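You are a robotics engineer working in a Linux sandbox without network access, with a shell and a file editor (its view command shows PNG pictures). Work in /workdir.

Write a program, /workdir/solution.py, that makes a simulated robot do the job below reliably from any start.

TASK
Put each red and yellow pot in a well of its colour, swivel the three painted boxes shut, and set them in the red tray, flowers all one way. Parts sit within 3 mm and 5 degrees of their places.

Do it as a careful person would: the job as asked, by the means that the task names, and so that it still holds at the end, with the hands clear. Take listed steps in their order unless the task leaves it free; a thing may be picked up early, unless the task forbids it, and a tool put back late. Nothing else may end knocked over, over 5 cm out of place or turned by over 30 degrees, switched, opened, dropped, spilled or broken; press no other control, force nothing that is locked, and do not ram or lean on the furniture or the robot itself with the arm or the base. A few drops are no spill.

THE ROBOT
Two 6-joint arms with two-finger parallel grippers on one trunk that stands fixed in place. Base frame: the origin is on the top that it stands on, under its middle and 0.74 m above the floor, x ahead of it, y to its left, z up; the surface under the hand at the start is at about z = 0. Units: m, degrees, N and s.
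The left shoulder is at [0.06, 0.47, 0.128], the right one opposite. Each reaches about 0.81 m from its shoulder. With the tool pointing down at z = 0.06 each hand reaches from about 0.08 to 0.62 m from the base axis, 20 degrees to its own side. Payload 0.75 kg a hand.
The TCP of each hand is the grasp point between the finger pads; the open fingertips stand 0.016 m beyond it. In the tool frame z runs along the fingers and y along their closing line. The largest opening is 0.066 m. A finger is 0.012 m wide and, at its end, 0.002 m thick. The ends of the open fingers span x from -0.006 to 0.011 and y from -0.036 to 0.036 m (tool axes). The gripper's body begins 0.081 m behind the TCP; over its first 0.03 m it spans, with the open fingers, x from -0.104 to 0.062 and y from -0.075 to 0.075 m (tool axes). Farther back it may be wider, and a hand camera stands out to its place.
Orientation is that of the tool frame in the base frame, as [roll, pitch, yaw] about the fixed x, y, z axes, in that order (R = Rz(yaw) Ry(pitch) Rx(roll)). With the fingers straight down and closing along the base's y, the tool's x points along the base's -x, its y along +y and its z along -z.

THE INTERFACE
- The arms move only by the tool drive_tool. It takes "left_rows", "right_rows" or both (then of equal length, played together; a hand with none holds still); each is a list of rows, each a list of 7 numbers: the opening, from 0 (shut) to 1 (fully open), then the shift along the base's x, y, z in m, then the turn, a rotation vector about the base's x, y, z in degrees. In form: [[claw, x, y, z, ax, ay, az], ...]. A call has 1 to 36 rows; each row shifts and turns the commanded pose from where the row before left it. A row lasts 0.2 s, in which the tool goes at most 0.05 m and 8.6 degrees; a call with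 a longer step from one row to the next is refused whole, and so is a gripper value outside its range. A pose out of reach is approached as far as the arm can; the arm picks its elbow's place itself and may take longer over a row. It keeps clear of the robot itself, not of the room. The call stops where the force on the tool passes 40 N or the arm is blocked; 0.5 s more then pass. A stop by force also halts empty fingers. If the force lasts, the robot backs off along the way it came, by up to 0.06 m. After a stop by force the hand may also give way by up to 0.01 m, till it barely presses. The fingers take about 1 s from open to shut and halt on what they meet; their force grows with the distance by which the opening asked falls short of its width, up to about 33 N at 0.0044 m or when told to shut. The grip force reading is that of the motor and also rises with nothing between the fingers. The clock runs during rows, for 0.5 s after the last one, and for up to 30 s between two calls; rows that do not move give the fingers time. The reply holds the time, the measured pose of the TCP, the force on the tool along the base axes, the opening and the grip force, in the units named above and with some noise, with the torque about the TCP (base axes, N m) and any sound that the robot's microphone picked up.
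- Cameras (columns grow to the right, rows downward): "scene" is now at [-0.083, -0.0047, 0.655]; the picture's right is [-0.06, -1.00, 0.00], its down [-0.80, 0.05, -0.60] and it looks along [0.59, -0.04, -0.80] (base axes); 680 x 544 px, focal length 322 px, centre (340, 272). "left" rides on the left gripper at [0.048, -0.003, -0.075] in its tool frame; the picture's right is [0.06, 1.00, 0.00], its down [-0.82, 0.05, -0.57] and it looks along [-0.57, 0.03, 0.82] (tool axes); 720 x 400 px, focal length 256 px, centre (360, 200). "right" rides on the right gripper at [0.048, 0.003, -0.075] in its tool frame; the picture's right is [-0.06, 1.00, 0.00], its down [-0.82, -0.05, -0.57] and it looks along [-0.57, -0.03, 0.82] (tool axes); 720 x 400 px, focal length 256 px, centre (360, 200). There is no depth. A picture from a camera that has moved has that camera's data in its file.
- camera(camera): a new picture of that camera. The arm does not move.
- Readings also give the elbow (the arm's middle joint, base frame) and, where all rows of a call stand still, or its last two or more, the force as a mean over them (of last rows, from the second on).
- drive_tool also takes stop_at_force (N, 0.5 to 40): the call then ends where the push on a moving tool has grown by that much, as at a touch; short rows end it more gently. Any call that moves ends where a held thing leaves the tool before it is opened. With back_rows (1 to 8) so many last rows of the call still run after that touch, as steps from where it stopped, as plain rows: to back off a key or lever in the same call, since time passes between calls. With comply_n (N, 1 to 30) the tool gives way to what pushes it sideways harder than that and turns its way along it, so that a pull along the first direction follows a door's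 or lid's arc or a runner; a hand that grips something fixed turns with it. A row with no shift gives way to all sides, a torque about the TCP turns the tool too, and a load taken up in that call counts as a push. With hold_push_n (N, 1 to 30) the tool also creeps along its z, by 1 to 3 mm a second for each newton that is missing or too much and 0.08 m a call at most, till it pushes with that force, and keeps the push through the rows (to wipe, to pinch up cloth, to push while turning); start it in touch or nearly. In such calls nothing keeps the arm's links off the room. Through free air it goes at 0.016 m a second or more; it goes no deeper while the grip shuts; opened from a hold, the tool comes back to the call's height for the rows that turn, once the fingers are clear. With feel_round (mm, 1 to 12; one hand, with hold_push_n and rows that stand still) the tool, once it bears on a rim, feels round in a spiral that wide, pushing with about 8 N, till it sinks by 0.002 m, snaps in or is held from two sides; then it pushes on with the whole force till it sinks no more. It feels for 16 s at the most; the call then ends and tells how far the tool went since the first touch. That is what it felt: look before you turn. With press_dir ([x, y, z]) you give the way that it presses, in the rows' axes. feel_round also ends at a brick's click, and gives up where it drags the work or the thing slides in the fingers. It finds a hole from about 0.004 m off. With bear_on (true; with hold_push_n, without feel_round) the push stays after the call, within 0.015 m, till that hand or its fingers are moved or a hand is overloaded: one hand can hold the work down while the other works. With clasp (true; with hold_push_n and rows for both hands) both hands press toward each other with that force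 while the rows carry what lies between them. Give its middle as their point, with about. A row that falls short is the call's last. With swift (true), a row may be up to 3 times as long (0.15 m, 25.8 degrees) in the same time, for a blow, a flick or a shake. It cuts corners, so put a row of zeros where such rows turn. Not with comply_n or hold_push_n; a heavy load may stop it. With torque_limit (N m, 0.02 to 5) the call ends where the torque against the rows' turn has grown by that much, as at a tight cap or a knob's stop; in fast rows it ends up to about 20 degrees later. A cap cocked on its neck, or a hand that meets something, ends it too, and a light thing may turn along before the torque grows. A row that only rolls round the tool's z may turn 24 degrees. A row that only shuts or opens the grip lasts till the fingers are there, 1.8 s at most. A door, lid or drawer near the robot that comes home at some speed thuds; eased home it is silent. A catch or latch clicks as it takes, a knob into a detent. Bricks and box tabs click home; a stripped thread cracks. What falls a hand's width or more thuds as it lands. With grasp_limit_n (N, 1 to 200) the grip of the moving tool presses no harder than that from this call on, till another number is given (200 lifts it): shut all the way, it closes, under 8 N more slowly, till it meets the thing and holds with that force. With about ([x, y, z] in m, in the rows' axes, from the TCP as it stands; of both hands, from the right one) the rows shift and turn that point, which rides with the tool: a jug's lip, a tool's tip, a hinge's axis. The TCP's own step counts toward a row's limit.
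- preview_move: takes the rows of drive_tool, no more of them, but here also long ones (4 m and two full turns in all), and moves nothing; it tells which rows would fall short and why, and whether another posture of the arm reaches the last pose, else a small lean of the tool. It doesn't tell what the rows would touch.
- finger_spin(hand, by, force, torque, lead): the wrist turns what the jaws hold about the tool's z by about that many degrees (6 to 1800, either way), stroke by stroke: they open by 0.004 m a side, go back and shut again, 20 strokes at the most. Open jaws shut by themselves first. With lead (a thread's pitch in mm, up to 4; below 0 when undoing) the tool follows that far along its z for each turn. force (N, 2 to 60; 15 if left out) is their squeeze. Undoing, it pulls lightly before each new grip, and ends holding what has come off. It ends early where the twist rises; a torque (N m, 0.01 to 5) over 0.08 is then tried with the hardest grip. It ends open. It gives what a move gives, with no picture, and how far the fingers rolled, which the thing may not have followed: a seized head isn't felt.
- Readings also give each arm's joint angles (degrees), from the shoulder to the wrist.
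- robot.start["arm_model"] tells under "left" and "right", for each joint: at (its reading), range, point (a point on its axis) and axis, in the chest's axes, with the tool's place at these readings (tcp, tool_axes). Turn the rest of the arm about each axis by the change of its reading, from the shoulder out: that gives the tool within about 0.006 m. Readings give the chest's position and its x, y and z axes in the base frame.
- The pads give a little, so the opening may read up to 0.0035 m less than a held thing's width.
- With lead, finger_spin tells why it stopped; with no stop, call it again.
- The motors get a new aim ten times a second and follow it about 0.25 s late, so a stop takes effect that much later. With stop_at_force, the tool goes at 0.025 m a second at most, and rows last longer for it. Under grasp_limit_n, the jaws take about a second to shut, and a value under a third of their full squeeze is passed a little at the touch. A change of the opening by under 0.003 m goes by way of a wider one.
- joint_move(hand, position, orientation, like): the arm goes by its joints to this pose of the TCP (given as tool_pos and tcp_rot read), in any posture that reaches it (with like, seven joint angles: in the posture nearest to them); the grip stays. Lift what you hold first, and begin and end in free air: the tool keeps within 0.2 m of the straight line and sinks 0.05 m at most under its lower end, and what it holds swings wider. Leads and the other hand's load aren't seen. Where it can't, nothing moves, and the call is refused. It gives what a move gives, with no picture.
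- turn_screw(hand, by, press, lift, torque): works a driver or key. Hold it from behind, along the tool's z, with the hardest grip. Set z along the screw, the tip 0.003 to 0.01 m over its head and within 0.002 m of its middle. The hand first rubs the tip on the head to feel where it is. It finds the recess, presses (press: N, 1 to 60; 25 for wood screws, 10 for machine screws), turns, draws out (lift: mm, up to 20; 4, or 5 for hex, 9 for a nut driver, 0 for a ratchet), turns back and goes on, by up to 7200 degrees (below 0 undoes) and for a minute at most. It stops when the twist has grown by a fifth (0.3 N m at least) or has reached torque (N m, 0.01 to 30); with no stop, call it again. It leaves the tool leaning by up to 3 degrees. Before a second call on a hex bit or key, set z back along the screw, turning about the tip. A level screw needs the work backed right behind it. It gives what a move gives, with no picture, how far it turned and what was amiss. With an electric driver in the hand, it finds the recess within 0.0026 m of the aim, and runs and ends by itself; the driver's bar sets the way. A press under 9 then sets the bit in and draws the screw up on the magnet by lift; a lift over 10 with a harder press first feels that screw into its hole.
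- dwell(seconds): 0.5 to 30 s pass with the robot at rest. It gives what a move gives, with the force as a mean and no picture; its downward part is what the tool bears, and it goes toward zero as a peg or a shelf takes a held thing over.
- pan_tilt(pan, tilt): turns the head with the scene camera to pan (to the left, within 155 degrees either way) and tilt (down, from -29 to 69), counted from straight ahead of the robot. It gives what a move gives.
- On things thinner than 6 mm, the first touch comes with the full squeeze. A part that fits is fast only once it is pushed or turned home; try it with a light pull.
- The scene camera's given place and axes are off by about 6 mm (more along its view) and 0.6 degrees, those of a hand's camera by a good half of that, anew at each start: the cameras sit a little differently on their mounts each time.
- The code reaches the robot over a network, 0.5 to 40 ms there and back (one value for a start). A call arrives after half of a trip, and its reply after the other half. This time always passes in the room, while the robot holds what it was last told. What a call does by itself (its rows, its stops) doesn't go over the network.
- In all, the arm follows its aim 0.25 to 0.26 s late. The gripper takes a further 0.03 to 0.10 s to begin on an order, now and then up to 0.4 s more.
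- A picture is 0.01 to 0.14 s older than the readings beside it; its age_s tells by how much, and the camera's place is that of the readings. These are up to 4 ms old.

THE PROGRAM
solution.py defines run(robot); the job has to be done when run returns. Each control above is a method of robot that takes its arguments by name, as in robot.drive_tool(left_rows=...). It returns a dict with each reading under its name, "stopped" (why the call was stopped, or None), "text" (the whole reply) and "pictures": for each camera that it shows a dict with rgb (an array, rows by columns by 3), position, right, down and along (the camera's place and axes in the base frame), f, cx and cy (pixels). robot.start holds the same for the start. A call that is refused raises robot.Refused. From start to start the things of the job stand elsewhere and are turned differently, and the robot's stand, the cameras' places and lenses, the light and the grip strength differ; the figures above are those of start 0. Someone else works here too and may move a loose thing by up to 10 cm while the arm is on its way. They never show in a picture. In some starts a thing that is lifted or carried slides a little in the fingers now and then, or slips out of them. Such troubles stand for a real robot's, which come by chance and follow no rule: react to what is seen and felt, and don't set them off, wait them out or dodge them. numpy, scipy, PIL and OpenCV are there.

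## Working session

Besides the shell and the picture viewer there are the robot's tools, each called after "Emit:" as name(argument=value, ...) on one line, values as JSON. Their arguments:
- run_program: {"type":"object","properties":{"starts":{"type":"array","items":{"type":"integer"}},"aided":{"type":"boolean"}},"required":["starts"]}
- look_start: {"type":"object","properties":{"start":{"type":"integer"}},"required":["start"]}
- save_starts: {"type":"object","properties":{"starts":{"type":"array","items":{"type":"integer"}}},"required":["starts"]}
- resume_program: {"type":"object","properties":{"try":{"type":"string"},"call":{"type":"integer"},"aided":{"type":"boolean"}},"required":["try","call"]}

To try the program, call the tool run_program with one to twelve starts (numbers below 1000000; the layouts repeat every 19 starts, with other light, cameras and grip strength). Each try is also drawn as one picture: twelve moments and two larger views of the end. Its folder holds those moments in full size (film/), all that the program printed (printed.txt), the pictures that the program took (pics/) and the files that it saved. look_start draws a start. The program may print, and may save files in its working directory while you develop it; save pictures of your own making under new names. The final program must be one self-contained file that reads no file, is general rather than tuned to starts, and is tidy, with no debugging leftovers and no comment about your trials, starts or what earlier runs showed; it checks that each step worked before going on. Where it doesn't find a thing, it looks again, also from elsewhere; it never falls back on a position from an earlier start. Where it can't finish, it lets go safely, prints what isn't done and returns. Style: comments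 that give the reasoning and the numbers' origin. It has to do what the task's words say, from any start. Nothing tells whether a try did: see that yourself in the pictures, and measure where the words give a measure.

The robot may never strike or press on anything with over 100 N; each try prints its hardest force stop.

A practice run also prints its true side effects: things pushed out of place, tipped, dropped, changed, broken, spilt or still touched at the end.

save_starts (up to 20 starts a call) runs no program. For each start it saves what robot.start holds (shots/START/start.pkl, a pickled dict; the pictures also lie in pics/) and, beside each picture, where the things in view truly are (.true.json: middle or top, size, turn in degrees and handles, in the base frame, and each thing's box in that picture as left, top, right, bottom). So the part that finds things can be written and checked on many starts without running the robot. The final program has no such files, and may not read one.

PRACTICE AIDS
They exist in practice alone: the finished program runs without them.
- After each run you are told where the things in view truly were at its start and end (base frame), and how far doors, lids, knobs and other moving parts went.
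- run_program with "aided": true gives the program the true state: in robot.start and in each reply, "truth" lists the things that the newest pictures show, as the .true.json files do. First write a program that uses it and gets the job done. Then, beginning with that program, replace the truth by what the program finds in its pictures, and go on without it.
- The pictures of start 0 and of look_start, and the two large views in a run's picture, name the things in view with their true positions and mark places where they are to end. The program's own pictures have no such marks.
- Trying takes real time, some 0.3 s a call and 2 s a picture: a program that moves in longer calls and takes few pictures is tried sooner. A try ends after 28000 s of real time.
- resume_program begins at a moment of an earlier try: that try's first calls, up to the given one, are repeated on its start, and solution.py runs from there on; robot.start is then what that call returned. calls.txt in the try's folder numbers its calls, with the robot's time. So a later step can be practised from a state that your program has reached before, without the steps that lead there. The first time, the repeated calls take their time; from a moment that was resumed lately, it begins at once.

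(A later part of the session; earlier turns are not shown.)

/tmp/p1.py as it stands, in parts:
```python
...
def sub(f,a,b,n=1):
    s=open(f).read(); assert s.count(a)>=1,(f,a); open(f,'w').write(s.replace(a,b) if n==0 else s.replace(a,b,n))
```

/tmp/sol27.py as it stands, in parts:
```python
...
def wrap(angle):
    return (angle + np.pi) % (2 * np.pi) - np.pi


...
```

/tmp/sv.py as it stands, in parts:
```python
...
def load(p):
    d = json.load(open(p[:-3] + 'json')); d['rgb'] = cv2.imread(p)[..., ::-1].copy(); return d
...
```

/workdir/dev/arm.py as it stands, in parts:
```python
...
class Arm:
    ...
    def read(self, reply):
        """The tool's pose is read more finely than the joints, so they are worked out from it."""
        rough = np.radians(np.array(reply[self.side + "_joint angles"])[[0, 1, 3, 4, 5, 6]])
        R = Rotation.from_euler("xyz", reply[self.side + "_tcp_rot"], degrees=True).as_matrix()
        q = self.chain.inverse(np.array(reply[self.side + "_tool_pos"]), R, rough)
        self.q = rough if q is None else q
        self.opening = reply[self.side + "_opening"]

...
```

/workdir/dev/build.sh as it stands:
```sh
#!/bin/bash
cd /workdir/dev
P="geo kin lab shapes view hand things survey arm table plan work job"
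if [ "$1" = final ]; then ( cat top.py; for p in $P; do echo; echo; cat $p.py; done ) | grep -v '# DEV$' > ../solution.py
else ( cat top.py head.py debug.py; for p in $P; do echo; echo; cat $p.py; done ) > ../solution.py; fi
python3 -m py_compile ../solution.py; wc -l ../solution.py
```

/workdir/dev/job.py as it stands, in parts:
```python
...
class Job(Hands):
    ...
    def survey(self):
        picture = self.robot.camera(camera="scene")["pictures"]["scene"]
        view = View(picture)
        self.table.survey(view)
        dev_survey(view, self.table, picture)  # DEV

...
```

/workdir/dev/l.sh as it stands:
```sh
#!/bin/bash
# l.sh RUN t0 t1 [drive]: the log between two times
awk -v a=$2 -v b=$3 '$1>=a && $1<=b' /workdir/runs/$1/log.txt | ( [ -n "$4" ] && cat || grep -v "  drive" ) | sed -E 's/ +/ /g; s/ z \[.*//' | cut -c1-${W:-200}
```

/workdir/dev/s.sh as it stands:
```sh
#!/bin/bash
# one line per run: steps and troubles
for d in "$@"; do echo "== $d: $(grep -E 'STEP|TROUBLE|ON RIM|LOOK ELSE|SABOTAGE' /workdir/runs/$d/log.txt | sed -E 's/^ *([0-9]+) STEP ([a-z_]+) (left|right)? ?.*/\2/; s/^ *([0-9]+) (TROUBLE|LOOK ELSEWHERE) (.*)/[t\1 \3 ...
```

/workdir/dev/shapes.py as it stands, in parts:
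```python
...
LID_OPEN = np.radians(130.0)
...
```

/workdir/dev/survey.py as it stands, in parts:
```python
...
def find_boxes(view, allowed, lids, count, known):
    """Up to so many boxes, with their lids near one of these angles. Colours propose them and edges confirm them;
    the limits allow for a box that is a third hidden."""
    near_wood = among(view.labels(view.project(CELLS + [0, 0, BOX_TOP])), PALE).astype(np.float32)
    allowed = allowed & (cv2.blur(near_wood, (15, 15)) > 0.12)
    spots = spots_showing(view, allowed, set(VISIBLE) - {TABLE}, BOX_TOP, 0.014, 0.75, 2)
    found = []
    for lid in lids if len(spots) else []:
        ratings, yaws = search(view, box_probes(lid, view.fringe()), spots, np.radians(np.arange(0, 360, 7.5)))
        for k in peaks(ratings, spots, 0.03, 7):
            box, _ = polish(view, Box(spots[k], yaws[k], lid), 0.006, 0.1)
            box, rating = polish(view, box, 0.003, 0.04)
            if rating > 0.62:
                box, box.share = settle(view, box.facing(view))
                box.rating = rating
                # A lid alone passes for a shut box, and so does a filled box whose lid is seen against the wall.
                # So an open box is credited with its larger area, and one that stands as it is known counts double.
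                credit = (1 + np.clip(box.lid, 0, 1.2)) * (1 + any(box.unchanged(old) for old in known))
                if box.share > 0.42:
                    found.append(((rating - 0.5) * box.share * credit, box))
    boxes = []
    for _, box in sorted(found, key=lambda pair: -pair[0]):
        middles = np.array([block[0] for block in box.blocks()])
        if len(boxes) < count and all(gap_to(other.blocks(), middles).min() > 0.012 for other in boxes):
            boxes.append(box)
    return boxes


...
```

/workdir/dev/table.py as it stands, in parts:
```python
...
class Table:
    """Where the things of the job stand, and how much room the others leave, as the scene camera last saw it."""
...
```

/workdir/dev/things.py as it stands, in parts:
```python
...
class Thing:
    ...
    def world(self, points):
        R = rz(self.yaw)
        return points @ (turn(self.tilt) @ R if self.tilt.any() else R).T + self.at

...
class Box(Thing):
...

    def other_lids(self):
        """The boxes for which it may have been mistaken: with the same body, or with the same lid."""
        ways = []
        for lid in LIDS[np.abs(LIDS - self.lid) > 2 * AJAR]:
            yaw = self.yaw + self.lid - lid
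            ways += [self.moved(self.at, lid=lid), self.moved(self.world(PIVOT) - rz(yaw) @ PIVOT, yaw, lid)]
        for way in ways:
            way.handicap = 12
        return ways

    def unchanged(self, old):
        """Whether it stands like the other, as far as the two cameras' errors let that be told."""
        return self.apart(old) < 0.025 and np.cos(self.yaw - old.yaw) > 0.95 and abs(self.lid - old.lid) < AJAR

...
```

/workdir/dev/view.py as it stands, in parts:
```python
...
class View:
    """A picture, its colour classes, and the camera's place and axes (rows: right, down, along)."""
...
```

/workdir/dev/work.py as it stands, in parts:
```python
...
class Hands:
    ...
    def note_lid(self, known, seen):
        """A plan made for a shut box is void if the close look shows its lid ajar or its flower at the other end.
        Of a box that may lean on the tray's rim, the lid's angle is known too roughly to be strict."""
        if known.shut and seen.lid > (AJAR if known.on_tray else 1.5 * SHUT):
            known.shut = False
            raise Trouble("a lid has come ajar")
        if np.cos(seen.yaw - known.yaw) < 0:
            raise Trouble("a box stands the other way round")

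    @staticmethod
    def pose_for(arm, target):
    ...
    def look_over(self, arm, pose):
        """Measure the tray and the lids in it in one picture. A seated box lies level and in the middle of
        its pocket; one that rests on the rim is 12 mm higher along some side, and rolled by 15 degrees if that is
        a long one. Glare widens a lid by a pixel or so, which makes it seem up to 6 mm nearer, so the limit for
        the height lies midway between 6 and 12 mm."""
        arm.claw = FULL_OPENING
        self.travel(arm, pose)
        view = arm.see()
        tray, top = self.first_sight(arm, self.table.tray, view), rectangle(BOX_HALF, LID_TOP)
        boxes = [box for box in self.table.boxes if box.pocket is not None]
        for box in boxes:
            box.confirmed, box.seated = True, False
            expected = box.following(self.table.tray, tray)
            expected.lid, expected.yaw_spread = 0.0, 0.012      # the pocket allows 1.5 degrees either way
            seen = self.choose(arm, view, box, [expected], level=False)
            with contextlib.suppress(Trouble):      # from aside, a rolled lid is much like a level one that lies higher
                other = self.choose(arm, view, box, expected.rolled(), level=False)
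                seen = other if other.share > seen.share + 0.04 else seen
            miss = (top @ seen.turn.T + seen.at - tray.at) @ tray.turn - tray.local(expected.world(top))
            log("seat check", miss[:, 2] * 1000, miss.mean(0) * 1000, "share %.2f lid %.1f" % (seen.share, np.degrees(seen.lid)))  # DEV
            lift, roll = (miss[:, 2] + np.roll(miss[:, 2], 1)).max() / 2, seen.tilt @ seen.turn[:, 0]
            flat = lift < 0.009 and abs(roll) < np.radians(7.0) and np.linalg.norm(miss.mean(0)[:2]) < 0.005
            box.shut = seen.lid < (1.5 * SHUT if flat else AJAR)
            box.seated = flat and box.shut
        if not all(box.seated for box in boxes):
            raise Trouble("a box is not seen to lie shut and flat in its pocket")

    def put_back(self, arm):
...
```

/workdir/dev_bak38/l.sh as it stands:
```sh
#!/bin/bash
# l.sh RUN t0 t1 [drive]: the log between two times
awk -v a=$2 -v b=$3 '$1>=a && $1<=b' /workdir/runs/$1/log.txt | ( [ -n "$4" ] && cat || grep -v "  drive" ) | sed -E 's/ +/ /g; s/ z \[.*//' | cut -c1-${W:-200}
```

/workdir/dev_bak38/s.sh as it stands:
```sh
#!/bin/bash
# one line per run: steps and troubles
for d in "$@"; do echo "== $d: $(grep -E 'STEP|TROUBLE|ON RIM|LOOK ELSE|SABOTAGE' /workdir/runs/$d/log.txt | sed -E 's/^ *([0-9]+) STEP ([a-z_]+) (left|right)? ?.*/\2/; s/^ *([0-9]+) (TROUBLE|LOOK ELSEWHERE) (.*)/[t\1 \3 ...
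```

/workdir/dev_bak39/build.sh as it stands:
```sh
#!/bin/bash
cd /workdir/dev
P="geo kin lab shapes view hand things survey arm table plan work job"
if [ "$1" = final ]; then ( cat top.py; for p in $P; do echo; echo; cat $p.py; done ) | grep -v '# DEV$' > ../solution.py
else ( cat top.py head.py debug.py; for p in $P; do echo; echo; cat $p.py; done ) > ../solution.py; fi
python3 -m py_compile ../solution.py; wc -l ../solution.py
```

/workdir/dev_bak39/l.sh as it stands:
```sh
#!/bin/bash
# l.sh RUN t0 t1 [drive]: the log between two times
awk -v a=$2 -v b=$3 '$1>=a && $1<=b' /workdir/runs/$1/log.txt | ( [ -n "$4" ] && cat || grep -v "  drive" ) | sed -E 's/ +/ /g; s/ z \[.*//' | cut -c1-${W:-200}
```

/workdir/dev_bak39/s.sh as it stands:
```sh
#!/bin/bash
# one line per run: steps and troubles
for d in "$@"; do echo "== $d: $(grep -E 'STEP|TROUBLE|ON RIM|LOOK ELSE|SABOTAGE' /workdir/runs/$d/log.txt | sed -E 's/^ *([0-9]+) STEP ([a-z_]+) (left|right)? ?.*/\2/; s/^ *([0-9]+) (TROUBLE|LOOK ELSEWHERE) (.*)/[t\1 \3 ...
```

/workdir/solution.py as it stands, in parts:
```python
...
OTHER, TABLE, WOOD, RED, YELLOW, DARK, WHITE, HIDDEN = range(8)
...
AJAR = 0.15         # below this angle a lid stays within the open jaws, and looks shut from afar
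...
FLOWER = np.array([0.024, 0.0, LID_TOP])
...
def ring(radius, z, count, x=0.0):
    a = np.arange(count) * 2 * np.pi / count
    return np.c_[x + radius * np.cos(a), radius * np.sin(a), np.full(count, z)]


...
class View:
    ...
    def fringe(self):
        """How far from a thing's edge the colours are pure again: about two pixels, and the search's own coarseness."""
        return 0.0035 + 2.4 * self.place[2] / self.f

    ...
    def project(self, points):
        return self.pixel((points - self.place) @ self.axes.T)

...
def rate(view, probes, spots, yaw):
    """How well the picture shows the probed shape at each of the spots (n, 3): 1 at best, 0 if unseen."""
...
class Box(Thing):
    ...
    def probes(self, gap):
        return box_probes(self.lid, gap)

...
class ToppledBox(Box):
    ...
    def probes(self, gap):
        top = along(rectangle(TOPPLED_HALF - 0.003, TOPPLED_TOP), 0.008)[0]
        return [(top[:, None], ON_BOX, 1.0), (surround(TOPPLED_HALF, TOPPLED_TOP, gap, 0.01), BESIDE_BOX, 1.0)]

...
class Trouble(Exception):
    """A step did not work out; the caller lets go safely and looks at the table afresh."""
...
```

```bash
cd /workdir; ls shots | sort -n | tr '\n' ' '; echo; cat dev/t_sur.py; cat dev/t_lids.py; grep -n "SURVEY\|STEP\|TROUBLE\|LOOK" runs/041_start4040/log.txt | head -40 | cut -c1-260
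```

```text
0 1 2 3 4 5 6 7 8 9 10 11 12 13 14 15 16 17 18 200 201 202 203 204 205 206 207 208 209 210 211 212 213 214 215 216 217 218 219 220 221 222 223 224 225 226 227 228 229 230 231 232 233 234 235 236 237 238 239 240 241 242 243 244 245 246 247 248 249 250 251 252 253 254 255 256 257 258 259 
exec(open('lib.py').read())
import json,sys
def drawthings(v,things,Z=2):
    im=cv2.resize(v.rgb.astype('u1')[...,::-1],None,fx=Z,fy=Z,interpolation=cv2.INTER_CUBIC).copy()
    for t in things:
        for s in t.solids():
            p=v.project(t.world(s)); cv2.polylines(im,[np.rint((p[hull(p)]+.5)*Z-.5).astype('i4')],True,(255,255,0),1)
        if isinstance(t,Box): cv2.circle(im,tuple(np.rint((v.project(t.world(swivel(FLOWER,t.lid)))+.5)*Z).astype(int)),3,(255,0,0),-1)
    return im
if __name__=='__main__':
  ims=[]
  for s in range(19):
    S=pickle.load(open(f'../shots/{s}/start.pkl','rb')); T=json.load(open(f'../shots/{s}/pics/000_scene.true.json'))
    T=T if isinstance(T,list) else T.get('things',T)
    t0=time.time(); v=View(S['pictures']['scene']); bd=find_backdrop(v); al=distance_to(bd)>0.012
    B=find_boxes(v,al,[LID_OPEN,0.0])
    for b in B: b.hide_in(v,1)
    tr=find_tray(v,al)
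    if tr: tr.hide_in(v,1)
    P=find_pots(v,al,RED)+find_pots(v,al,YELLOW); t1=time.time()-t0
    def near(t):
        c=[x for x in T if t.name in x['name'] and 'lid' not in x['name']]
        if not c: return 'none'
        x=min(c,key=lambda x:np.linalg.norm(np.array(x['centre'][:2])-t.at[:2])); d=np.linalg.norm(np.array(x['centre'][:2])-t.at[:2])*1000
        if d>30: return 'FALSE(%.2f,%.2f)'%tuple(t.at[:2])
        return '%.0f'%d+('' if t.round else '/%.0fd'%np.degrees(wrap(t.yaw-np.radians(x['yaw']+(90 if t.name=='tray' else 0)))))+('/l%.0f'%np.degrees(t.lid) if t.name=='box' else '')
    print(s,'%.1fs'%t1,' '.join('%s:%s[%.2f %.2f]'%(t.name[0],near(t),t.rating,t.share) for t in B))
    im=drawthings(v,B+[tr]*(tr is not None)+P,1); u=np.rint(v.project(CELLS[bd])).astype(int); u=u[(u[:,0]>=0)&(u[:,0]<680)&(u[:,1]>=0)]; im[u[:,1],u[:,0],1]=0
    ims.append(im[180:440,130:580])
  mosaic(ims,4)
# first looks at boxes again, with the lid in doubt: which hypothesis wins?
exec(open('/workdir/dev/t_hand.py').read())
log = lambda *a: None
dev_fit = lambda *a: None
def again(run,n,at,yaw,lid,shut,others=(),tray=None):
    arm, view, r = hand(run, n); arm.calibrated = True
    h = Hands.__new__(Hands); h.table = Table(); b=Box([at[0]/1000,at[1]/1000,0],*np.radians([yaw,lid])); b.shut=shut
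    h.table.boxes=[b]+list(others); h.table.mishaps=[b.at.copy()]; h.table.strangers=[]; t0=time.time()
    try: s=h.first_sight(arm,b,view); out='ok (%.0f,%.0f,%.0f,l%.1f) %.2f'%(*s.at[:2]*1000,*np.degrees([s.yaw,s.lid]),s.share)
    except Trouble as t: out='%s (%.0f,%.0f,%.0f,l%.1f)'%(t,*b.at[:2]*1000,*np.degrees([b.yaw,b.lid]))
    return out+' %.1fs'%(time.time()-t0)
if len(sys.argv)==1:
    print(again('038_start4021',58,(615,-225),142,12,False))
    print(again('038_start4021',61,(611,-229),141,-1,False))
    print(again('038_start4023',104,(173,47),116,0,True))
    print(again('038_start4023',106,(174,48),116,2,False))
for run in sorted(sum((glob.glob('/workdir/runs/%s*' % p) for p in sys.argv[1:]), [])):
    run = os.path.basename(run)
    if not os.path.exists(f'/workdir/runs/{run}/log.txt'): continue
    last=None
    for t in open(f'/workdir/runs/{run}/log.txt').read().split('SURVEY ')[1:]:
        m=re.search(r'STEP (seat|carry_aside) \w+ box \((-?\d+),(-?\d+)\)',t); f=re.search(r'fit #(\d+) box share (\S+) n \d+ \[(.*)\]',t)
        if not (m and f): continue
        B=[np.array(x,float) for x in re.findall(r'b\((-?\d+),(-?\d+),(-?\d+),l(-?\d+)',t.split('\n')[0])]
        k=int(np.argmin([np.hypot(b[0]-int(m[2]),b[1]-int(m[3])) for b in B])); b=B.pop(k)
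        if b[3]>20: continue
        out=again(run,int(f[1]),b[:2],b[2],b[3],True,[Box([o[0]/1000,o[1]/1000,0],*np.radians(o[2:])) for o in B])
        x=np.array(f[3].split(),float)
        print('OK' if out.startswith('ok') else 'DIFF',run,f[1],out,'was',x[:4],f[2],flush=True)
5:    9 SURVEY #1 cpu 19 b(162,201,13,l126|0.92 0.66) b(391,277,140,l131|0.93 0.61) b(628,-213,144,l11|0.81 0.49) r(180,-332|0.98 0.86) r(200,-118|0.96 0.81) r(169,110|0.96 0.86) y(471,-128|0.93 0.85) y(462,-287|0.89 0.86) y(468,-34|0.88 0.89) t(342,31,5|0.00 
6:    9 STEP calibrate left
18:   39 SURVEY #4 cpu 41 b(162,202,13,l128|0.93 0.67) b(391,277,140,l132|0.93 0.60) r(179,-332|0.97 0.88) r(170,110|0.97 0.83) r(200,-118|0.96 0.82) y(471,-128|0.91 0.85) y(462,-288|0.89 0.86) y(468,-34|0.88 0.89) t(342,31,5|0.00 0.00)
19:   39 LOOK ELSEWHERE [(3, 'red pot(s) not in a well'), (3, 'yellow pot(s) not in a well'), (3, 'lid(s) not shut'), (3, 'box(es) not in the tray')]
20:   39 SURVEY #5 cpu 64 b(162,203,11,l131|0.95 0.58) b(391,279,140,l130|0.92 0.57) b(625,-212,143,l12|0.81 0.48) r(178,-330|1.00 0.81) r(168,111|0.99 0.83) r(198,-116|0.98 0.83) y(469,-126|0.94 0.88) y(466,-33|0.93 0.88) y(459,-285|0.88 0.91) t(340,33,5|0.00
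21:   39 STEP calibrate right
33:  100 SURVEY #8 cpu 84 b(162,203,12,l130|0.95 0.60) b(391,279,139,l131|0.92 0.55) b(625,-211,141,l12|0.81 0.43) r(178,-330|1.00 0.85) r(168,111|0.99 0.83) r(198,-116|0.98 0.83) y(469,-126|0.93 0.86) y(459,-285|0.88 0.91) y(466,-33|0.88 0.88) t(340,33,5|0.00
34:  100 STEP look_into [161.9 203.4] left 
45:  126 SURVEY #10 cpu 102 b(162,203,12,l130|0.95 0.60) b(391,279,139,l131|0.92 0.54) b(626,-212,141,l12|0.81 0.47) r(178,-330|1.00 0.83) r(168,111|0.98 0.84) r(198,-116|0.98 0.82) y(469,-126|0.92 0.86) y(466,-33|0.90 0.85) y(459,-285|0.89 0.91) t(340,33,5|0.
46:  126 STEP look_into [390.6 279.1] left 
57:  150 SURVEY #12 cpu 125 b(162,203,12,l130|0.95 0.61) b(391,279,139,l131|0.91 0.53) b(625,-212,143,l12|0.81 0.47) r(178,-330|1.00 0.83) r(168,111|0.98 0.81) r(198,-116|0.98 0.83) y(469,-126|0.93 0.86) y(466,-33|0.89 0.86) y(459,-285|0.88 0.91) t(340,33,5|0.
58:  150 STEP draw_in [ 625.4 -211.8] right 7.2 0.61
62:  176 TROUBLE a lid does not stand as expected 
65:  182 SURVEY #14 cpu 146 b(162,203,12,l130|0.95 0.61) b(391,279,140,l130|0.92 0.56) b(634,-222,138,l132|0.74 0.46) r(178,-330|1.00 0.83) r(168,111|0.98 0.83) r(198,-116|0.98 0.86) y(469,-126|0.94 0.86) y(466,-33|0.89 0.85) y(459,-285|0.88 0.91) t(340,33,5|0
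66:  182 STEP draw_in [ 634.1 -222.1] right 7.12 0.61
77:  220 SURVEY #18 cpu 154 b(162,203,12,l130|0.97 0.63) b(391,278,140,l129|0.92 0.58) b(588,-277,139,l129|0.90 0.58) r(177,-330|1.00 0.85) r(168,111|0.98 0.83) r(198,-116|0.98 0.83) y(469,-126|0.93 0.86) y(459,-285|0.88 0.91) y(466,-33|0.88 0.86) t(340,33,5|0
78:  220 STEP fill right red pot (177,-330)->(571,-262) merit 2.31 grip x0 z8 yaw 45 lean 0 open 48
111:  260 SURVEY #25 cpu 160 b(162,203,12,l129|0.97 0.63) b(587,-277,139,l130R|0.92 0.56) b(391,279,140,l129|0.91 0.54) r(168,111|0.99 0.83) r(198,-116|0.98 0.86) y(469,-126|0.93 0.88) y(466,-33|0.88 0.85) y(459,-285|0.88 0.92) t(340,33,5|0.00 0.00)
112:  260 STEP fill right yellow pot (459,-285)->(604,-292) merit 2.24 grip x0 z8 yaw 30 lean 12 open 48
141:  288 SURVEY #32 cpu 165 b(162,203,12,l130|0.97 0.62) b(586,-276,138,l131RY|0.93 0.56) b(391,278,140,l129|0.92 0.57) r(168,111|0.98 0.84) r(198,-116|0.98 0.83) y(469,-126|0.94 0.86) y(466,-33|0.88 0.84) t(340,33,5|0.00 0.00)
142:  288 STEP fill left red pot (168,111)->(374,293) merit 1.99 grip x0 z8 yaw 285 lean 0 open 48
173:  327 SURVEY #39 cpu 172 b(162,203,12,l130|0.97 0.60) b(391,278,140,l130R|0.94 0.59) b(586,-276,138,l131RY|0.92 0.53) r(198,-116|0.98 0.85) y(469,-126|0.93 0.86) y(466,-33|0.88 0.88) t(340,33,5|0.00 0.00)
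174:  327 STEP fill left red pot (198,-116)->(184,208) merit 1.66 grip x0 z8 yaw 285 lean 24 open 48
204:  363 SURVEY #46 cpu 178 b(162,203,12,l130R|0.97 0.64) b(391,278,140,l130R|0.93 0.58) b(586,-276,138,l131RY|0.94 0.56) y(469,-126|0.92 0.86) y(466,-33|0.89 0.81) t(340,33,5|0.00 0.00)
205:  363 STEP fill right yellow pot (469,-126)->(139,199) merit 1.28 grip x0 z8 yaw 30 lean 34 open 48
240:  407 SURVEY #53 cpu 183 b(166,200,13,l129RY|0.97 0.66) b(391,279,140,l131R|0.92 0.60) b(586,-276,138,l131RY|0.92 0.55) y(466,-33|0.89 0.88) t(340,33,5|0.00 0.00)
241:  407 STEP fill left yellow pot (466,-33)->(408,264) merit 0.73 grip x0 z8 yaw 285 lean 34 open 48
276:  456 SURVEY #60 cpu 195 b(166,200,13,l129RY|0.97 0.67) b(385,273,152,l131RY|0.92 0.64) b(586,-276,138,l131RY|0.93 0.54) t(340,33,5|0.00 0.00)
277:  456 STEP shut [165.9 200.1] left -0.41 0.0
296:  482 SURVEY #64 cpu 203 b(385,274,151,l131RY|0.92 0.63) b(586,-276,138,l131RY|0.93 0.56) b(175,186,-9,l0RYS|1.00 0.80) t(340,33,5|0.00 0.00)
297:  482 STEP shut [384.9 273.7] left -0.54 0.52
324:  520 SURVEY #70 cpu 211 b(586,-276,138,l131RY|0.93 0.55) b(175,186,-9,l0RYS|1.00 0.82) b(394,296,121,l0RYS|0.99 0.80) t(340,33,5|0.00 0.00)
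325:  520 STEP shut [ 586.3 -276.4] right -0.43 0.52
352:  561 SURVEY #76 cpu 217 b(393,296,121,l0RYS|1.00 0.82) b(175,186,-8,l0RYS|1.00 0.79) b(596,-261,111,l0RYS|0.95 0.85) t(340,33,5|0.00 0.00)
353:  561 STEP seat left box (393,296)->(340,33) merit 1.93 grip x14 z18 yaw 180 lean 0 open 63
365:  579 TROUBLE the box slipped out of the left hand 
368:  583 SURVEY #80 cpu 231 b(176,186,-8,l0RYS|1.00 0.83) b(597,-261,112,l0RYS|0.95 0.86) b(383,182,168,l24RY|0.96 0.77) t(340,33,5|0.00 0.00)
369:  583 STEP carry_aside left box (383,182)->(388,256) merit 1.24 grip x14 z18 yaw 180 lean 0 open 56
379:  605 TROUBLE the box is not where it was 
382:  609 SURVEY #84 cpu 237 b(383,182,167,l27RY|0.93 0.71) b(175,187,-8,l0RYS|1.00 0.76) b(596,-261,111,l0RYS|0.96 0.83) t(340,33,5|0.00 0.00)
```

Emit:
save_starts(starts=[7004,7023,7042,7061,7080,7099,7118,7137,7156,7175,7194,7213])

```text
shots/7004: start.pkl, pics/000_scene.true.json, pics/000_right.true.json, pics/000_left.true.json
shots/7023: start.pkl, pics/000_scene.true.json, pics/000_right.true.json, pics/000_left.true.json
shots/7042: start.pkl, pics/000_scene.true.json, pics/000_right.true.json, pics/000_left.true.json
shots/7061: start.pkl, pics/000_scene.true.json, pics/000_right.true.json, pics/000_left.true.json
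shots/7080: start.pkl, pics/000_scene.true.json, pics/000_right.true.json, pics/000_left.true.json
shots/7099: start.pkl, pics/000_scene.true.json, pics/000_right.true.json, pics/000_left.true.json
shots/7118: start.pkl, pics/000_scene.true.json, pics/000_right.true.json, pics/000_left.true.json
shots/7137: start.pkl, pics/000_scene.true.json, pics/000_right.true.json, pics/000_left.true.json
shots/7156: start.pkl, pics/000_scene.true.json, pics/000_right.true.json, pics/000_left.true.json
shots/7175: start.pkl, pics/000_scene.true.json, pics/000_right.true.json, pics/000_left.true.json
shots/7194: start.pkl, pics/000_scene.true.json, pics/000_right.true.json, pics/000_left.true.json
shots/7213: start.pkl, pics/000_scene.true.json, pics/000_right.true.json, pics/000_left.true.json
```

```bash
cd /workdir/dev; python3 -c "print([n%19 for n in (7004,7023,5009,4059)])"; cat lib.py; cat > t_first.py <<'EOF'
exec(open('lib.py').read())
import json,sys
log=lambda *a:None
def run1(s,verbose=False):
    S=pickle.load(open(f'../shots/{s}/start.pkl','rb')); T=json.load(open(f'../shots/{s}/pics/000_scene.true.json'))
    T=T if isinstance(T,list) else T.get('things',T)
    t=Table(); t.survey(View(S['pictures']['scene']))
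    c=[x for x in T if 'box' in x['name'] and 'lid' not in x['name']]
    out=[]
    for b in t.boxes:
        x=min(c,key=lambda x:np.linalg.norm(np.array(x['centre'][:2])-b.at[:2])); d=np.linalg.norm(np.array(x['centre'][:2])-b.at[:2])*1000
        out.append('(%.0f,%.0f) d%.0f %.0fdeg l%.0f [%.2f %.2f]%s'%(*b.at[:2]*1000,d,np.degrees(wrap(b.yaw-np.radians(x['yaw']))),np.degrees(b.lid),b.rating,b.share,' BAD' if d>30 or abs(b.lid-LID_OPEN)>0.3 else ''))
    print(s,len(t.boxes),' | '.join(out),flush=True)
for s in sys.argv[1:]: run1(int(s))
EOF
timeout 550 python3 t_first.py 12 202 221 240 259 7004 7023 7042 7061 7080 7099 7118 7137 7156 7175 7194 7213
```

```text
[12, 12, 12, 12]
import os
for _f in ['head','kin','lab','shapes','view','hand','things','survey']: exec(open(f'/workdir/dev/{_f}.py').read())
np.set_printoptions(precision=2,suppress=True,linewidth=170)
def tool(r,h): return np.array(r[h+'_tool_pos']),Rotation.from_euler('xyz',r[h+'_tcp_rot'],degrees=True).as_matrix()
def mount(r,h):
    v=View(r['pictures'][h]); p,R=tool(r,h); return R.T@(v.place-p), v.axes@R
def mosaic(ims,n,f='/workdir/v/a.png'):
    ims=list(ims)
    while len(ims)%n: ims.append(ims[0]*0)
    cv2.imwrite(f,np.vstack([np.hstack(ims[i:i+n]) for i in range(0,len(ims),n)]))Traceback (most recent call last):
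  File "/workdir/dev/t_first.py", line 1, in <module>
    exec(open('lib.py').read())
    ~~~~^^^^^^^^^^^^^^^^^^^^^^^
  File "<string>", line 2, in <module>
  File "<string>", line 5, in <module>
NameError: name 'np' is not defined
```

```bash
cd /workdir/dev; sed -i "1s/.*/import os; os.chdir('\/workdir\/dev'); exec(open('\/workdir\/solution.py').read())/" t_first.py; timeout 550 python3 t_first.py 12 202 221 240 259 7004 7023 7042 7061 7080 7099 7118 7137 7156 7175 7194 7213
```

```text
12 3 (377,263) d3 1deg l131 [0.96 0.71] | (154,189) d1 0deg l129 [0.96 0.68] | (610,-230) d8 2deg l-1 [0.86 0.65] BAD
202 3 (374,270) d7 3deg l129 [0.95 0.71] | (149,193) d5 2deg l128 [0.93 0.74] | (612,-221) d11 1deg l0 [0.87 0.69] BAD
221 2 (149,185) d7 -0deg l130 [0.96 0.78] | (375,260) d6 1deg l131 [0.95 0.77]
240 2 (146,194) d8 0deg l129 [0.96 0.65] | (368,268) d11 0deg l130 [0.95 0.62]
259 2 (371,276) d13 1deg l130 [0.96 0.67] | (151,196) d7 4deg l124 [0.95 0.63]
7004 2 (372,258) d9 2deg l130 [0.96 0.69] | (150,182) d8 3deg l124 [0.97 0.63]
7023 2 (164,187) d11 -0deg l129 [0.96 0.78] | (390,260) d13 -0deg l130 [0.95 0.72]
7042 2 (373,264) d5 1deg l130 [0.96 0.76] | (150,189) d3 2deg l126 [0.96 0.71]
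7061 2 (159,190) d6 3deg l125 [0.94 0.68] | (387,265) d9 0deg l131 [0.94 0.56]
7080 3 (163,183) d12 1deg l128 [0.96 0.66] | (386,257) d12 0deg l131 [0.95 0.65] | (603,-228) d15 2deg l-1 [0.86 0.48] BAD
7099 2 (155,200) d10 2deg l127 [0.95 0.67] | (382,276) d12 1deg l129 [0.95 0.56]
7118 2 (160,186) d8 1deg l129 [0.96 0.68] | (383,262) d6 1deg l131 [0.95 0.61]
7137 2 (160,199) d11 0deg l130 [0.96 0.63] | (387,275) d14 0deg l131 [0.95 0.60]
7156 2 (152,184) d6 0deg l129 [0.96 0.71] | (376,256) d9 2deg l129 [0.96 0.66]
7175 2 (148,187) d6 4deg l125 [0.95 0.64] | (372,265) d6 3deg l128 [0.93 0.62]
7194 2 (379,262) d3 1deg l130 [0.96 0.75] | (154,189) d2 -0deg l129 [0.96 0.71]
7213 2 (150,183) d8 1deg l128 [0.96 0.67] | (371,259) d9 1deg l131 [0.95 0.64]
```

```bash
cd /workdir/runs; for r in *start*; do n=${r#*start}; n=${n%%_*}; if [ $((n % 19)) = 12 ] && [ -f $r/log.txt ]; then echo $r; grep SURVEY $r/log.txt | head -3 | grep -o "b(6[0-9][0-9],[^)]*)" | tr '\n' ' '; echo; fi; done 2>/dev/null; cd ../dev; cat t_replay.py; cat debug.py | head -60
```

```text
014_start31
b(625,-232,139,l131|0.74 0.50) b(627,-232,140,l127|0.72 0.52) b(625,-232,139,l131|0.74 0.51) 
021_start1000
b(620,-230,139,l133|0.79 0.56) b(621,-230,139,l132|0.82 0.59) b(621,-230,139,l132|0.83 0.63) 
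024_start1038
b(615,-233,139,l0|0.87 0.77) b(623,-237,138,l131|0.76 0.50) b(615,-233,139,l0|0.87 0.79) 
025_start1038
b(624,-237,138,l132|0.77 0.48) b(624,-237,138,l132|0.77 0.49) b(624,-237,138,l132|0.77 0.49) 
027_start2007
b(618,-224,140,l128|0.74 0.45) b(618,-224,140,l128|0.74 0.45) b(618,-224,140,l128|0.75 0.43) 
036_start4002
b(619,-228,140,l128|0.77 0.44) b(619,-228,140,l127|0.75 0.44) b(619,-228,140,l127|0.75 0.45) 
038_start4021
b(624,-235,142,l124|0.72 0.49) b(615,-227,139,l12|0.78 0.66) b(624,-235,141,l124|0.72 0.47) 
039_start4021
b(626,-226,132,l129RY|0.78 0.46) b(626,-226,132,l129RY|0.77 0.44) b(626,-226,132,l129RY|0.78 0.44) 
040_start1038
b(622,-237,138,l132|0.76 0.55) b(622,-237,138,l132|0.76 0.57) b(622,-237,138,l133|0.76 0.58) 
040_start4021
b(625,-235,142,l124|0.75 0.46) b(626,-235,142,l123|0.74 0.47) b(625,-235,142,l123|0.76 0.45) 
041_start4040
b(628,-213,144,l11|0.81 0.49) b(625,-212,143,l12|0.81 0.48) 
# replays a run's surveys with the table's memory: t_replay.py RUN first last
import sys; A=sys.argv[1:]; __name__='t'
exec(open('/workdir/dev/t_state.py').read())
import glob
job=restore(A[0],A[1]); tb=job.table
for f in sorted(glob.glob(f'/workdir/runs/{A[0]}/d/*.pkl')):
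    n=int(os.path.basename(f)[:3])
    if not int(A[1])<n<=int(A[2]): continue
    r,pic=load(A[0],n)
    if r['side']!='scene': continue
    v=View(pic); tb.survey(v)
    print(n,' '.join('b(%.0f,%.0f,%.0f,l%.0f|%.2f)'%(*b.at[:2]*1000,*np.degrees([b.yaw,b.lid]),getattr(b,'rating',0)) for b in tb.boxes))
import os
np.set_printoptions(precision=1, suppress=True, linewidth=200)
DEV = dict(n=0, t=0.0, f=None, im=None, cpu=time.process_time())
def log(*a):
    if DEV['f'] is None: DEV['f'] = open('log.txt', 'w')
    print('%5.0f' % DEV['t'], *a, file=DEV['f'], flush=True)
def dev_start(robot):
    os.makedirs('d', exist_ok=True)
    for name in ('drive_tool', 'dwell'):
        def wrapped(f=getattr(robot, name), **k):
            r = f(**k); DEV['t'] = r['t']; return r
        try: setattr(robot, name, wrapped)
        except Exception as e: print(e)
def dev_picture(arm, view, picture):
    DEV['n'] += 1; DEV['im'] = np.ascontiguousarray(picture['rgb'][..., ::-1]).copy(); DEV['name'] = 'd/%03d' % DEV['n']
    cv2.imwrite(DEV['name'] + '.jpg', DEV['im'])
    pickle.dump(dict(png=cv2.imencode('.png', picture['rgb'])[1], pic={k: v for k, v in picture.items() if k != 'rgb'}, place=view.place, axes=view.axes, side=arm.side, q=arm.q, error=arm.error, doubt=arm.doubt, opening=arm.opening, mount=arm.mount, optics=arm.optics,
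                     hold=arm.hold if arm.load else None, load=arm.load and (arm.load.name, arm.load.lid)), open(DEV['name'] + '.pkl', 'wb'))
def dev_fit(name, view, edges, pose, fit, x):
    log('  fit #%d' % DEV['n'], name, 'share %.2f n %d' % (fit.share, fit.found), x)
    R, t, lid = pose(fit.x)
    for kind, pts, w, ol in edges(view, R, t, lid):
        for u in view.pixel((swivel(pts, lid) if ol else pts) @ R.T + t):
            if np.abs(u).max() < 2000 and view.labels(u) != HIDDEN: cv2.circle(DEV['im'], tuple(int(v) for v in np.rint(u * 16)), 14, (255, 0, 255) if 'hold' in name else (255, 128, 0), -1, cv2.LINE_AA, 4)
    cv2.putText(DEV['im'], '#%d t%.0f' % (DEV['n'], DEV['t']), (125, 14), 0, 0.5, (255, 255, 255)); cv2.imwrite(DEV['name'] + '.jpg', DEV['im'])
def dev_survey(view, table, picture):
    DEV['n'] += 1; im = np.ascontiguousarray(picture['rgb'][..., ::-1]).copy()
    for z, c in ((0, (255, 0, 255)),):
        u = np.rint(view.project(CELLS[table.clear[z] == 0])).astype(int); u = u[(u[:, 0] >= 0) & (u[:, 0] < im.shape[1]) & (u[:, 1] >= 0) & (u[:, 1] < im.shape[0])]; im[u[:, 1], u[:, 0], 1] = 0
    for t in table.things() + table.doubtful:
        for s in t.solids():
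            p = view.project(t.world(s)); cv2.polylines(im, [np.rint(p[hull(p)]).astype('i4')], True, (0, 0, 0) if t in table.doubtful else (255, 255, 0), 1)
    cv2.putText(im, '#%d t%.0f' % (DEV['n'], DEV['t']), (125, 180), 0, 0.5, (255, 0, 0)); cv2.imwrite('d/%03d.jpg' % DEV['n'], im)
    pickle.dump(dict(png=cv2.imencode('.png', picture['rgb'])[1], pic={k: v for k, v in picture.items() if k != 'rgb'}, side='scene',
        boxes=[(b.at, b.yaw, b.lid, dict(b.filled), b.shut, b.seated) for b in table.boxes]), open('d/%03d.pkl' % DEV['n'], 'wb'))
    log('SURVEY #%d cpu %.0f' % (DEV['n'], time.process_time() - DEV['cpu']), ' '.join('%s(%.0f,%.0f%s|%.2f %.2f)' % (t.name[0], *t.at[:2] * 1000, '' if t.round else ',%.0f' % np.degrees(t.yaw) + (',l%.0f%s%s%s%s' % (np.degrees(t.lid), 'R' * int(t.filled[RED]), 'Y' * int(t.filled[YELLOW]), 'S' * int(t.shut), 'T' * int(t.seated)) if t.name == 'box' else ''), getattr(t, 'rating', 0), getattr(t, 'share', 0)) for t in table.things()))
def describe(step):
    m = step[1]
    if isinstance(m, Move): return '%s %s %s (%.0f,%.0f)->(%.0f,%.0f) merit %.2f grip x%.0f z%.0f yaw %.0f lean %.0f open %.0f' % (step[0].__name__, m.arm.side, m.thing.name, *m.thing.at[:2] * 1000, *m.target.at[:2] * 1000, m.merit, m.grip.point[0] * 1000, m.grip.point[2] * 1000, np.degrees(m.grip.yaw), np.degrees(m.grip.lean), m.grip.opening * 1000)
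    return step[0].__name__ + ' ' + ' '.join(getattr(a, 'side', None) or (str(a.at[:2] * 1000) if hasattr(a, 'at') else str(np.round(a, 2)) if isinstance(a, (float, np.ndarray)) else '') for a in step[1:])
def dev_step(step): log('STEP', describe(step))
SABOTAGE = {}
DEV['rng'] = np.random.default_rng(sum(map(ord, os.getcwd())) * 7919)
def dev_sabotage(arm, rows):
    """open the jaws for a moment in the middle of a carry"""
    kind = arm.load and ('pot' if arm.load.round else 'box')
    if not kind or len(rows) < 12 or (SABOTAGE.get('shut') and not arm.load.shut if kind == 'box' else False) or DEV['rng'].random() > SABOTAGE.get(kind, 0) or DEV.get('drops', 0) >= SABOTAGE.get('most', 3): return rows
    DEV['drops'] = DEV.get('drops', 0) + 1
    k = int(DEV['rng'].integers(int(len(rows) * SABOTAGE.get('from', 0)) or 2, len(rows) - 4)); rest = np.array(rows[k + 3:])
    log('SABOTAGE', kind, k, len(rows)); wide = min((arm.load.width + 0.012) / FULL_OPENING, 1.0)
    p, R = arm.chain.forward(arm.aim)
    for r in rest[::-1]: p, R = p - r[1:4], turn(-np.radians(r[4:])) @ R
    arm.aim = arm.chain.inverse(p, R, arm.aim)
    return rows[:k] + [[wide] + r[1:] for r in rows[k:k + 3]] + [[wide] + [0.0] * 6] * 2 + [[0.0] * 7]
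OFFSET = 0.0
def dev_offset(arm):
    """let go of a pot off the well's middle"""
    if not OFFSET: return
    tip, R = arm.pose(); a = DEV['rng'].uniform(0, 2 * np.pi); d = DEV['rng'].uniform(0.7, 1.3) * OFFSET * np.array([np.cos(a), np.sin(a), 0.0])
    arm.trim((tip + d / 2, R), 0.0005); arm.trim((tip + d, arm.pose()[1]), 0.0005); log('OFFSET', (arm.pose()[0] - tip) * 1000)
```

```bash
cd /workdir/dev; cat /tmp/p1.py; python3 - <<'EOF'
exec(open('/tmp/p1.py').read())
sub('survey.py', """                # So an open box is credited with its larger area, and one that stands as it is known counts double.
                credit = (1 + np.clip(box.lid, 0, 1.2)) * (1 + any(box.unchanged(old) for old in known))
""", """                # So an open box is credited with its larger area, and one that stands as expected counts double:
                # as it is known, or wide open while nothing is known.
                expected = any(box.unchanged(old) for old in known) if known else box.lid > LID_OPEN - AJAR
                credit = (1 + np.clip(box.lid, 0, 1.2)) * (1 + expected)
""")
sub('things.py', """    def other_lids(self):
""", """    def lacks_flower(self, view):
        \"\"\"True if bare wood shows where the flower should be; the petals cover well over half of these rings.\"\"\"
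        labels = view.labels(view.project(self.world(np.vstack([ring(0.006, 0.0, 32), ring(0.009, 0.0, 32)]) + FLOWER)))
        shown = labels[labels != HIDDEN]
        return len(shown) >= 16 and (shown == RED).mean() < 0.1

    def other_lids(self):
""")
sub('work.py', """            box.seated = flat and box.shut
        if not all(box.seated for box in boxes):
            raise Trouble("a box is not seen to lie shut and flat in its pocket")
""", """            box.seated = flat and box.shut and not seen.lacks_flower(view)
        if not all(box.seated for box in boxes):
            raise Trouble("a box is not seen to lie shut and flat in its pocket, its flower the right way")
""")
sub('work.py', """        if np.cos(seen.yaw - known.yaw) < 0:
            raise Trouble("a box stands the other way round")
""", """        if np.cos(seen.yaw - known.yaw) < 0:
            known.yaw = wrap(known.yaw + np.pi)
            raise Trouble("a box stands the other way round")
""")
EOF
./build.sh; cat > t_first2.py <<'EOF'
import os,sys,glob,re; os.chdir('/tmp'); exec(open('/workdir/solution.py').read())
log=lambda *a:None
for run in sorted(sum((glob.glob('/workdir/runs/%s' % p) for p in sys.argv[1:]), [])):
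    f=run+'/d/001.pkl'
    if not os.path.exists(f): continue
    r=pickle.load(open(f,'rb'))
    if r['side']!='scene': continue
    t=Table(); t.survey(View(dict(r['pic'],rgb=cv2.imdecode(r['png'],1))))
    old=sorted((round(b[0][0]*1000),round(b[0][1]*1000),round(np.degrees(b[2]))) for b in r['boxes'])
    new=sorted((round(b.at[0]*1000),round(b.at[1]*1000),round(np.degrees(b.lid))) for b in t.boxes)
    same=len(old)==len(new) and np.abs(np.array(old)-np.array(new)).max()<6
    print(os.path.basename(run),'same' if same else 'DIFF %s -> %s'%(old,new), '' if len(new)==3 and min(n[2] for n in new)>110 else 'BAD %s'%new,flush=True)
EOF
(timeout 560 python3 t_first2.py '024*' '027*' '028*' > /tmp/f1.txt &  timeout 560 python3 t_first2.py '036*' '037*' '038*' '041*' '033*' > /tmp/f2.txt; wait); cat /tmp/f1.txt /tmp/f2.txt | grep -c same; cat /tmp/f1.txt /tmp/f2.txt | grep "DIFF\|BAD"
```

```text
import re
def sub(f,a,b,n=1):
    s=open(f).read(); assert s.count(a)>=1,(f,a); open(f,'w').write(s.replace(a,b) if n==0 else s.replace(a,b,n))
2708 ../solution.py
75
024_start1038 DIFF [(154, 193, 130), (382, 267, 131), (615, -233, 0)] -> [(154, 193, 130), (382, 267, 131), (623, -237, 132)] 
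041_start4040 same BAD [(162, 201, 126), (391, 277, 131), (628, -213, 11)]
```

```bash
cd /workdir/dev; cat > /tmp/t5.py <<'EOF'
import os,sys,glob,re; os.chdir('/tmp'); exec(open('/workdir/solution.py').read())
log=lambda *a:None
_s=settle
def settle(view,thing):
    o=_s(view,thing)
    if thing.name=='box' and thing.at[0]>0.55 and o[0].lid>1.9: print('   ',np.round(o[0].at[:2]*1000),np.round(np.degrees([o[0].yaw,o[0].lid])),'share %.2f'%o[1],'rating %.2f'%rate(view,thing.probes(view.fringe()),thing.at[None],thing.yaw)[0])
    return o
for n in (1,4,5,8):
    r=pickle.load(open('/workdir/runs/041_start4040/d/%03d.pkl'%n,'rb')); print(n)
    t=Table(); t.survey(View(dict(r['pic'],rgb=cv2.imdecode(r['png'],1))))
im=cv2.imread('/workdir/runs/041_start4040/d/001.jpg'); r=pickle.load(open('/workdir/runs/041_start4040/d/001.pkl','rb')); raw=cv2.imdecode(r['png'],1)[...,::-1]
v=View(dict(r['pic'],rgb=raw[...,::-1])); u=np.rint(v.project(np.array([0.63,-0.22,0.02]))).astype(int)
cv2.imwrite('/workdir/v/a.png',np.hstack([cv2.resize(i[u[1]-50:u[1]+40,u[0]-70:u[0]+70],None,fx=5,fy=5,interpolation=cv2.INTER_CUBIC) for i in (raw,im)]))
EOF
python3 /tmp/t5.py
```

```text
1
    [ 637. -223.] [139. 130.] share 0.40 rating 0.67
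    [ 639. -224.] [140. 126.] share 0.39 rating 0.65
    [ 637. -223.] [139. 130.] share 0.40 rating 0.67
4
    [ 637. -223.] [138. 130.] share 0.38 rating 0.69
    [ 638. -223.] [139. 127.] share 0.38 rating 0.65
    [ 637. -223.] [138. 130.] share 0.38 rating 0.69
5
    [ 635. -222.] [138. 131.] share 0.45 rating 0.72
    [ 636. -221.] [142. 110.] share 0.36 rating 0.66
    [ 636. -222.] [139. 128.] share 0.46 rating 0.67
    [ 635. -222.] [138. 131.] share 0.45 rating 0.72
8
    [ 634. -222.] [138. 132.] share 0.49 rating 0.73
    [ 636. -221.] [142. 110.] share 0.38 rating 0.66
    [ 635. -222.] [139. 129.] share 0.49 rating 0.67
    [ 634. -222.] [138. 132.] share 0.49 rating 0.73
```

```bash
cd /workdir/dev; python3 - <<'EOF'
exec(open('/tmp/p1.py').read())
sub('survey.py', "                if box.share > 0.42:\n", "                if box.share > (0.35 if expected else 0.42):\n")
EOF
./build.sh; (timeout 560 python3 t_first2.py '021*' '023*' '024*' '027*' '028*' > /tmp/f1.txt &  timeout 560 python3 t_first2.py '036*' '037*' '038*' '041*' '033*' '040*' > /tmp/f2.txt; wait); cat /tmp/f1.txt /tmp/f2.txt | grep -c same; cat /tmp/f1.txt /tmp/f2.txt | grep "DIFF\|BAD"
```

```text
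2708 ../solution.py
102
024_start1038 DIFF [(154, 193, 130), (382, 267, 131), (615, -233, 0)] -> [(154, 193, 130), (382, 267, 131), (623, -237, 132)] 
041_start4040 DIFF [(162, 201, 126), (391, 277, 131), (628, -213, 11)] -> [(162, 201, 126), (391, 277, 131), (637, -223, 130)] 
```

```bash
cd /workdir/runs; ../dev/s.sh 041*4031* | fold -w 230; ../dev/l.sh 041_start4031 375 470 | cut -c1-220 | head -70
```

```text
== 041_start4031: calibrate calibrate fill fill fill fill fill fill shut shut carry_aside shut seat DROP382 [t388 the box slipped out of the left hand ] seat [t398 a lid has come ajar ] carry_aside [t419 the box is not where it wa
s ] [t429 [(np.int64(1), 'lid(s) not shut'), (3, 'box(es) not in the tray' [t429 [(np.int64(1), 'lid(s) not shut'), (3, 'box(es) not in the tray' [t429 [(np.int64(1), 'lid(s) not shut'), (3, 'box(es) not in the tray' [t429 [(np.in
t64(1), 'lid(s) not shut'), (3, 'box(es) not in the tray' [t429 [(np.int64(1), 'lid(s) not shut'), (3, 'box(es) not in the tray' [t429 [(np.int64(1), 'lid(s) not shut'), (3, 'box(es) not in the tray' [t429 [(np.int64(1), 'lid(s) n
ot shut'), (3, 'box(es) not in the tray' [t429 [(np.int64(1), 'lid(s) not shut'), (3, 'box(es) not in the tray' 
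 376 fit #67 box share 0.99 n 112 [155.8 179.6 -5.4 -0.2 0.4 0.1 0.1 0.3 0.4 0.3]
 376 offset [ 1.4 1.2 -0.4] -1.0
 377 fit #68 box share 0.96 n 110 [154.3 179.2 -5.4 -0.2 -0.2 0.1 0.3 0.1 0.2 0.2]
 380 fit #69 box share 0.91 n 98 [154.5 178.9 -5.4 -0.1 0. 0.2 0.4 0.1 0.1 0.2]
 382 gripped box 0.0467 [0.5 1.7 0.2] [-13.5 -0. 14.2]
 382 travel left [296.2 79.4 67.9] yaw 11 room 0.016
 382 SABOTAGE box 7 15
 388 TROUBLE the box slipped out of the left hand 
 388 travel left [260.1 470. 250. ] yaw -0 room 0.016
 392 SURVEY #70 cpu 74 b(337,390,72,l0RYS|1.00 0.96) b(139,-142,33,l0RYS|1.00 0.94) b(230,117,-15,l0RYS|0.85 0.65) t(321,84,11|0.00 0.00)
 392 STEP seat left box (230,117)->(321,84) merit 1.88 grip x-14 z18 yaw 0 lean 0 open 63
 392 travel left [216.8 120.3 78. ] yaw -15 room 0.016
 398 fit #71 box share 0.97 n 107 [228. 111.7 -25.4 11.5 -7.2 -2.4 12.5 0.2 0.3 0.1]
 398 offset [-3.9 -5.3 7.2] -10.0
 398 TROUBLE a lid has come ajar 
 398 travel left [260.1 470. 250. ] yaw -0 room 0.016
 403 SURVEY #72 cpu 78 b(338,390,72,l0RYS|1.00 0.94) b(139,-142,33,l0RYS|1.00 0.93) b(230,117,-15,l4RY|0.85 0.66) t(321,84,11|0.00 0.00)
 403 STEP carry_aside left box (230,117)->(148,80) merit 1.73 grip x14 z18 yaw 180 lean 0 open 63
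 403 travel left [243.9 113.3 78. ] yaw 165 room 0.016
 415 fit #73 box share 0.95 n 126 [230.2 113.6 -25.4 11.7 -6.2 -2.9 12. 0.2 0.2 0.2]
 415 offset [-1.6 -3.5 7.1] -10.0
 417 fit #74 box share 0.93 n 132 [229.5 115.5 -25.3 11.6 -0.4 -2.1 11.6 0.1 0.2 0.1]
 419 fit #75 box share 0.39 n 42 [234.8 106.9 -28.7 4.4 -7.1 -2.1 17.7 0.7 0.4 0.1]
 419 TROUBLE the box is not where it was 
 419 travel left [260.1 470. 250. ] yaw -0 room 0.016
 429 SURVEY #76 cpu 97 b(338,390,72,l0RYS|1.00 0.95) b(139,-142,33,l0RYS|1.00 0.94) t(322,84,11|0.00 0.00)
 429 LOOK ELSEWHERE [(np.int64(1), 'lid(s) not shut'), (3, 'box(es) not in the tray')]
 429 SURVEY #77 cpu 107 b(336,390,72,l0RYS|1.00 1.00) b(137,-143,33,l0RYS|1.00 0.97) t(319,84,11|0.00 0.00)
 429 LOOK ELSEWHERE [(np.int64(1), 'lid(s) not shut'), (3, 'box(es) not in the tray')]
 429 SURVEY #78 cpu 122 b(142,-142,33,l0RYS|1.00 0.93) b(341,391,71,l0RYS|1.00 0.92) t(325,84,11|0.00 0.00)
 429 LOOK ELSEWHERE [(np.int64(1), 'lid(s) not shut'), (3, 'box(es) not in the tray')]
 429 SURVEY #79 cpu 134 b(139,-142,34,l0RYS|1.00 1.00) b(337,390,72,l0RYS|1.00 0.97) t(322,84,11|0.00 0.00)
 429 LOOK ELSEWHERE [(np.int64(1), 'lid(s) not shut'), (3, 'box(es) not in the tray')]
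 429 SURVEY #80 cpu 148 b(337,390,72,l0RYS|1.00 0.98) b(139,-142,33,l0RYS|1.00 0.96) t(322,84,11|0.00 0.00)
 429 LOOK ELSEWHERE [(np.int64(1), 'lid(s) not shut'), (3, 'box(es) not in the tray')]
 429 SURVEY #81 cpu 160 b(137,-143,33,l0RYS|1.00 0.98) b(336,390,72,l0RYS|1.00 0.98) t(319,84,11|0.00 0.00)
 429 LOOK ELSEWHERE [(np.int64(1), 'lid(s) not shut'), (3, 'box(es) not in the tray')]
 429 SURVEY #82 cpu 173 b(142,-142,33,l0RYS|1.00 0.96) b(341,391,71,l0RYS|1.00 0.94) t(325,84,11|0.00 0.00)
 429 LOOK ELSEWHERE [(np.int64(1), 'lid(s) not shut'), (3, 'box(es) not in the tray')]
 429 SURVEY #83 cpu 188 b(336,389,71,l0RYS|1.00 0.99) b(139,-142,34,l0RYS|1.00 0.98) t(321,84,11|0.00 0.00)
 429 LOOK ELSEWHERE [(np.int64(1), 'lid(s) not shut'), (3, 'box(es) not in the tray')]
 429 SURVEY #84 cpu 202 b(139,-142,33,l0RYS|1.00 0.98) b(337,390,71,l0RYS|1.00 0.97) t(321,84,11|0.00 0.00)
```

```bash
cd /workdir/dev; python3 - <<'EOF'
import cv2,numpy as np
d='/workdir/runs/041_start4031/d/%03d.jpg'
ims=[cv2.imread(d%n) for n in (71,73,74,75)]
for n in (72,76):
    im=cv2.imread(d%n); ims.append(cv2.resize(im[290:390,200:380],(720,400),interpolation=cv2.INTER_CUBIC))
cv2.imwrite('/workdir/v/a.png',np.vstack([np.hstack(ims[i:i+2]) for i in (0,2,4)]))
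EOF
```

```text
(no output)
```

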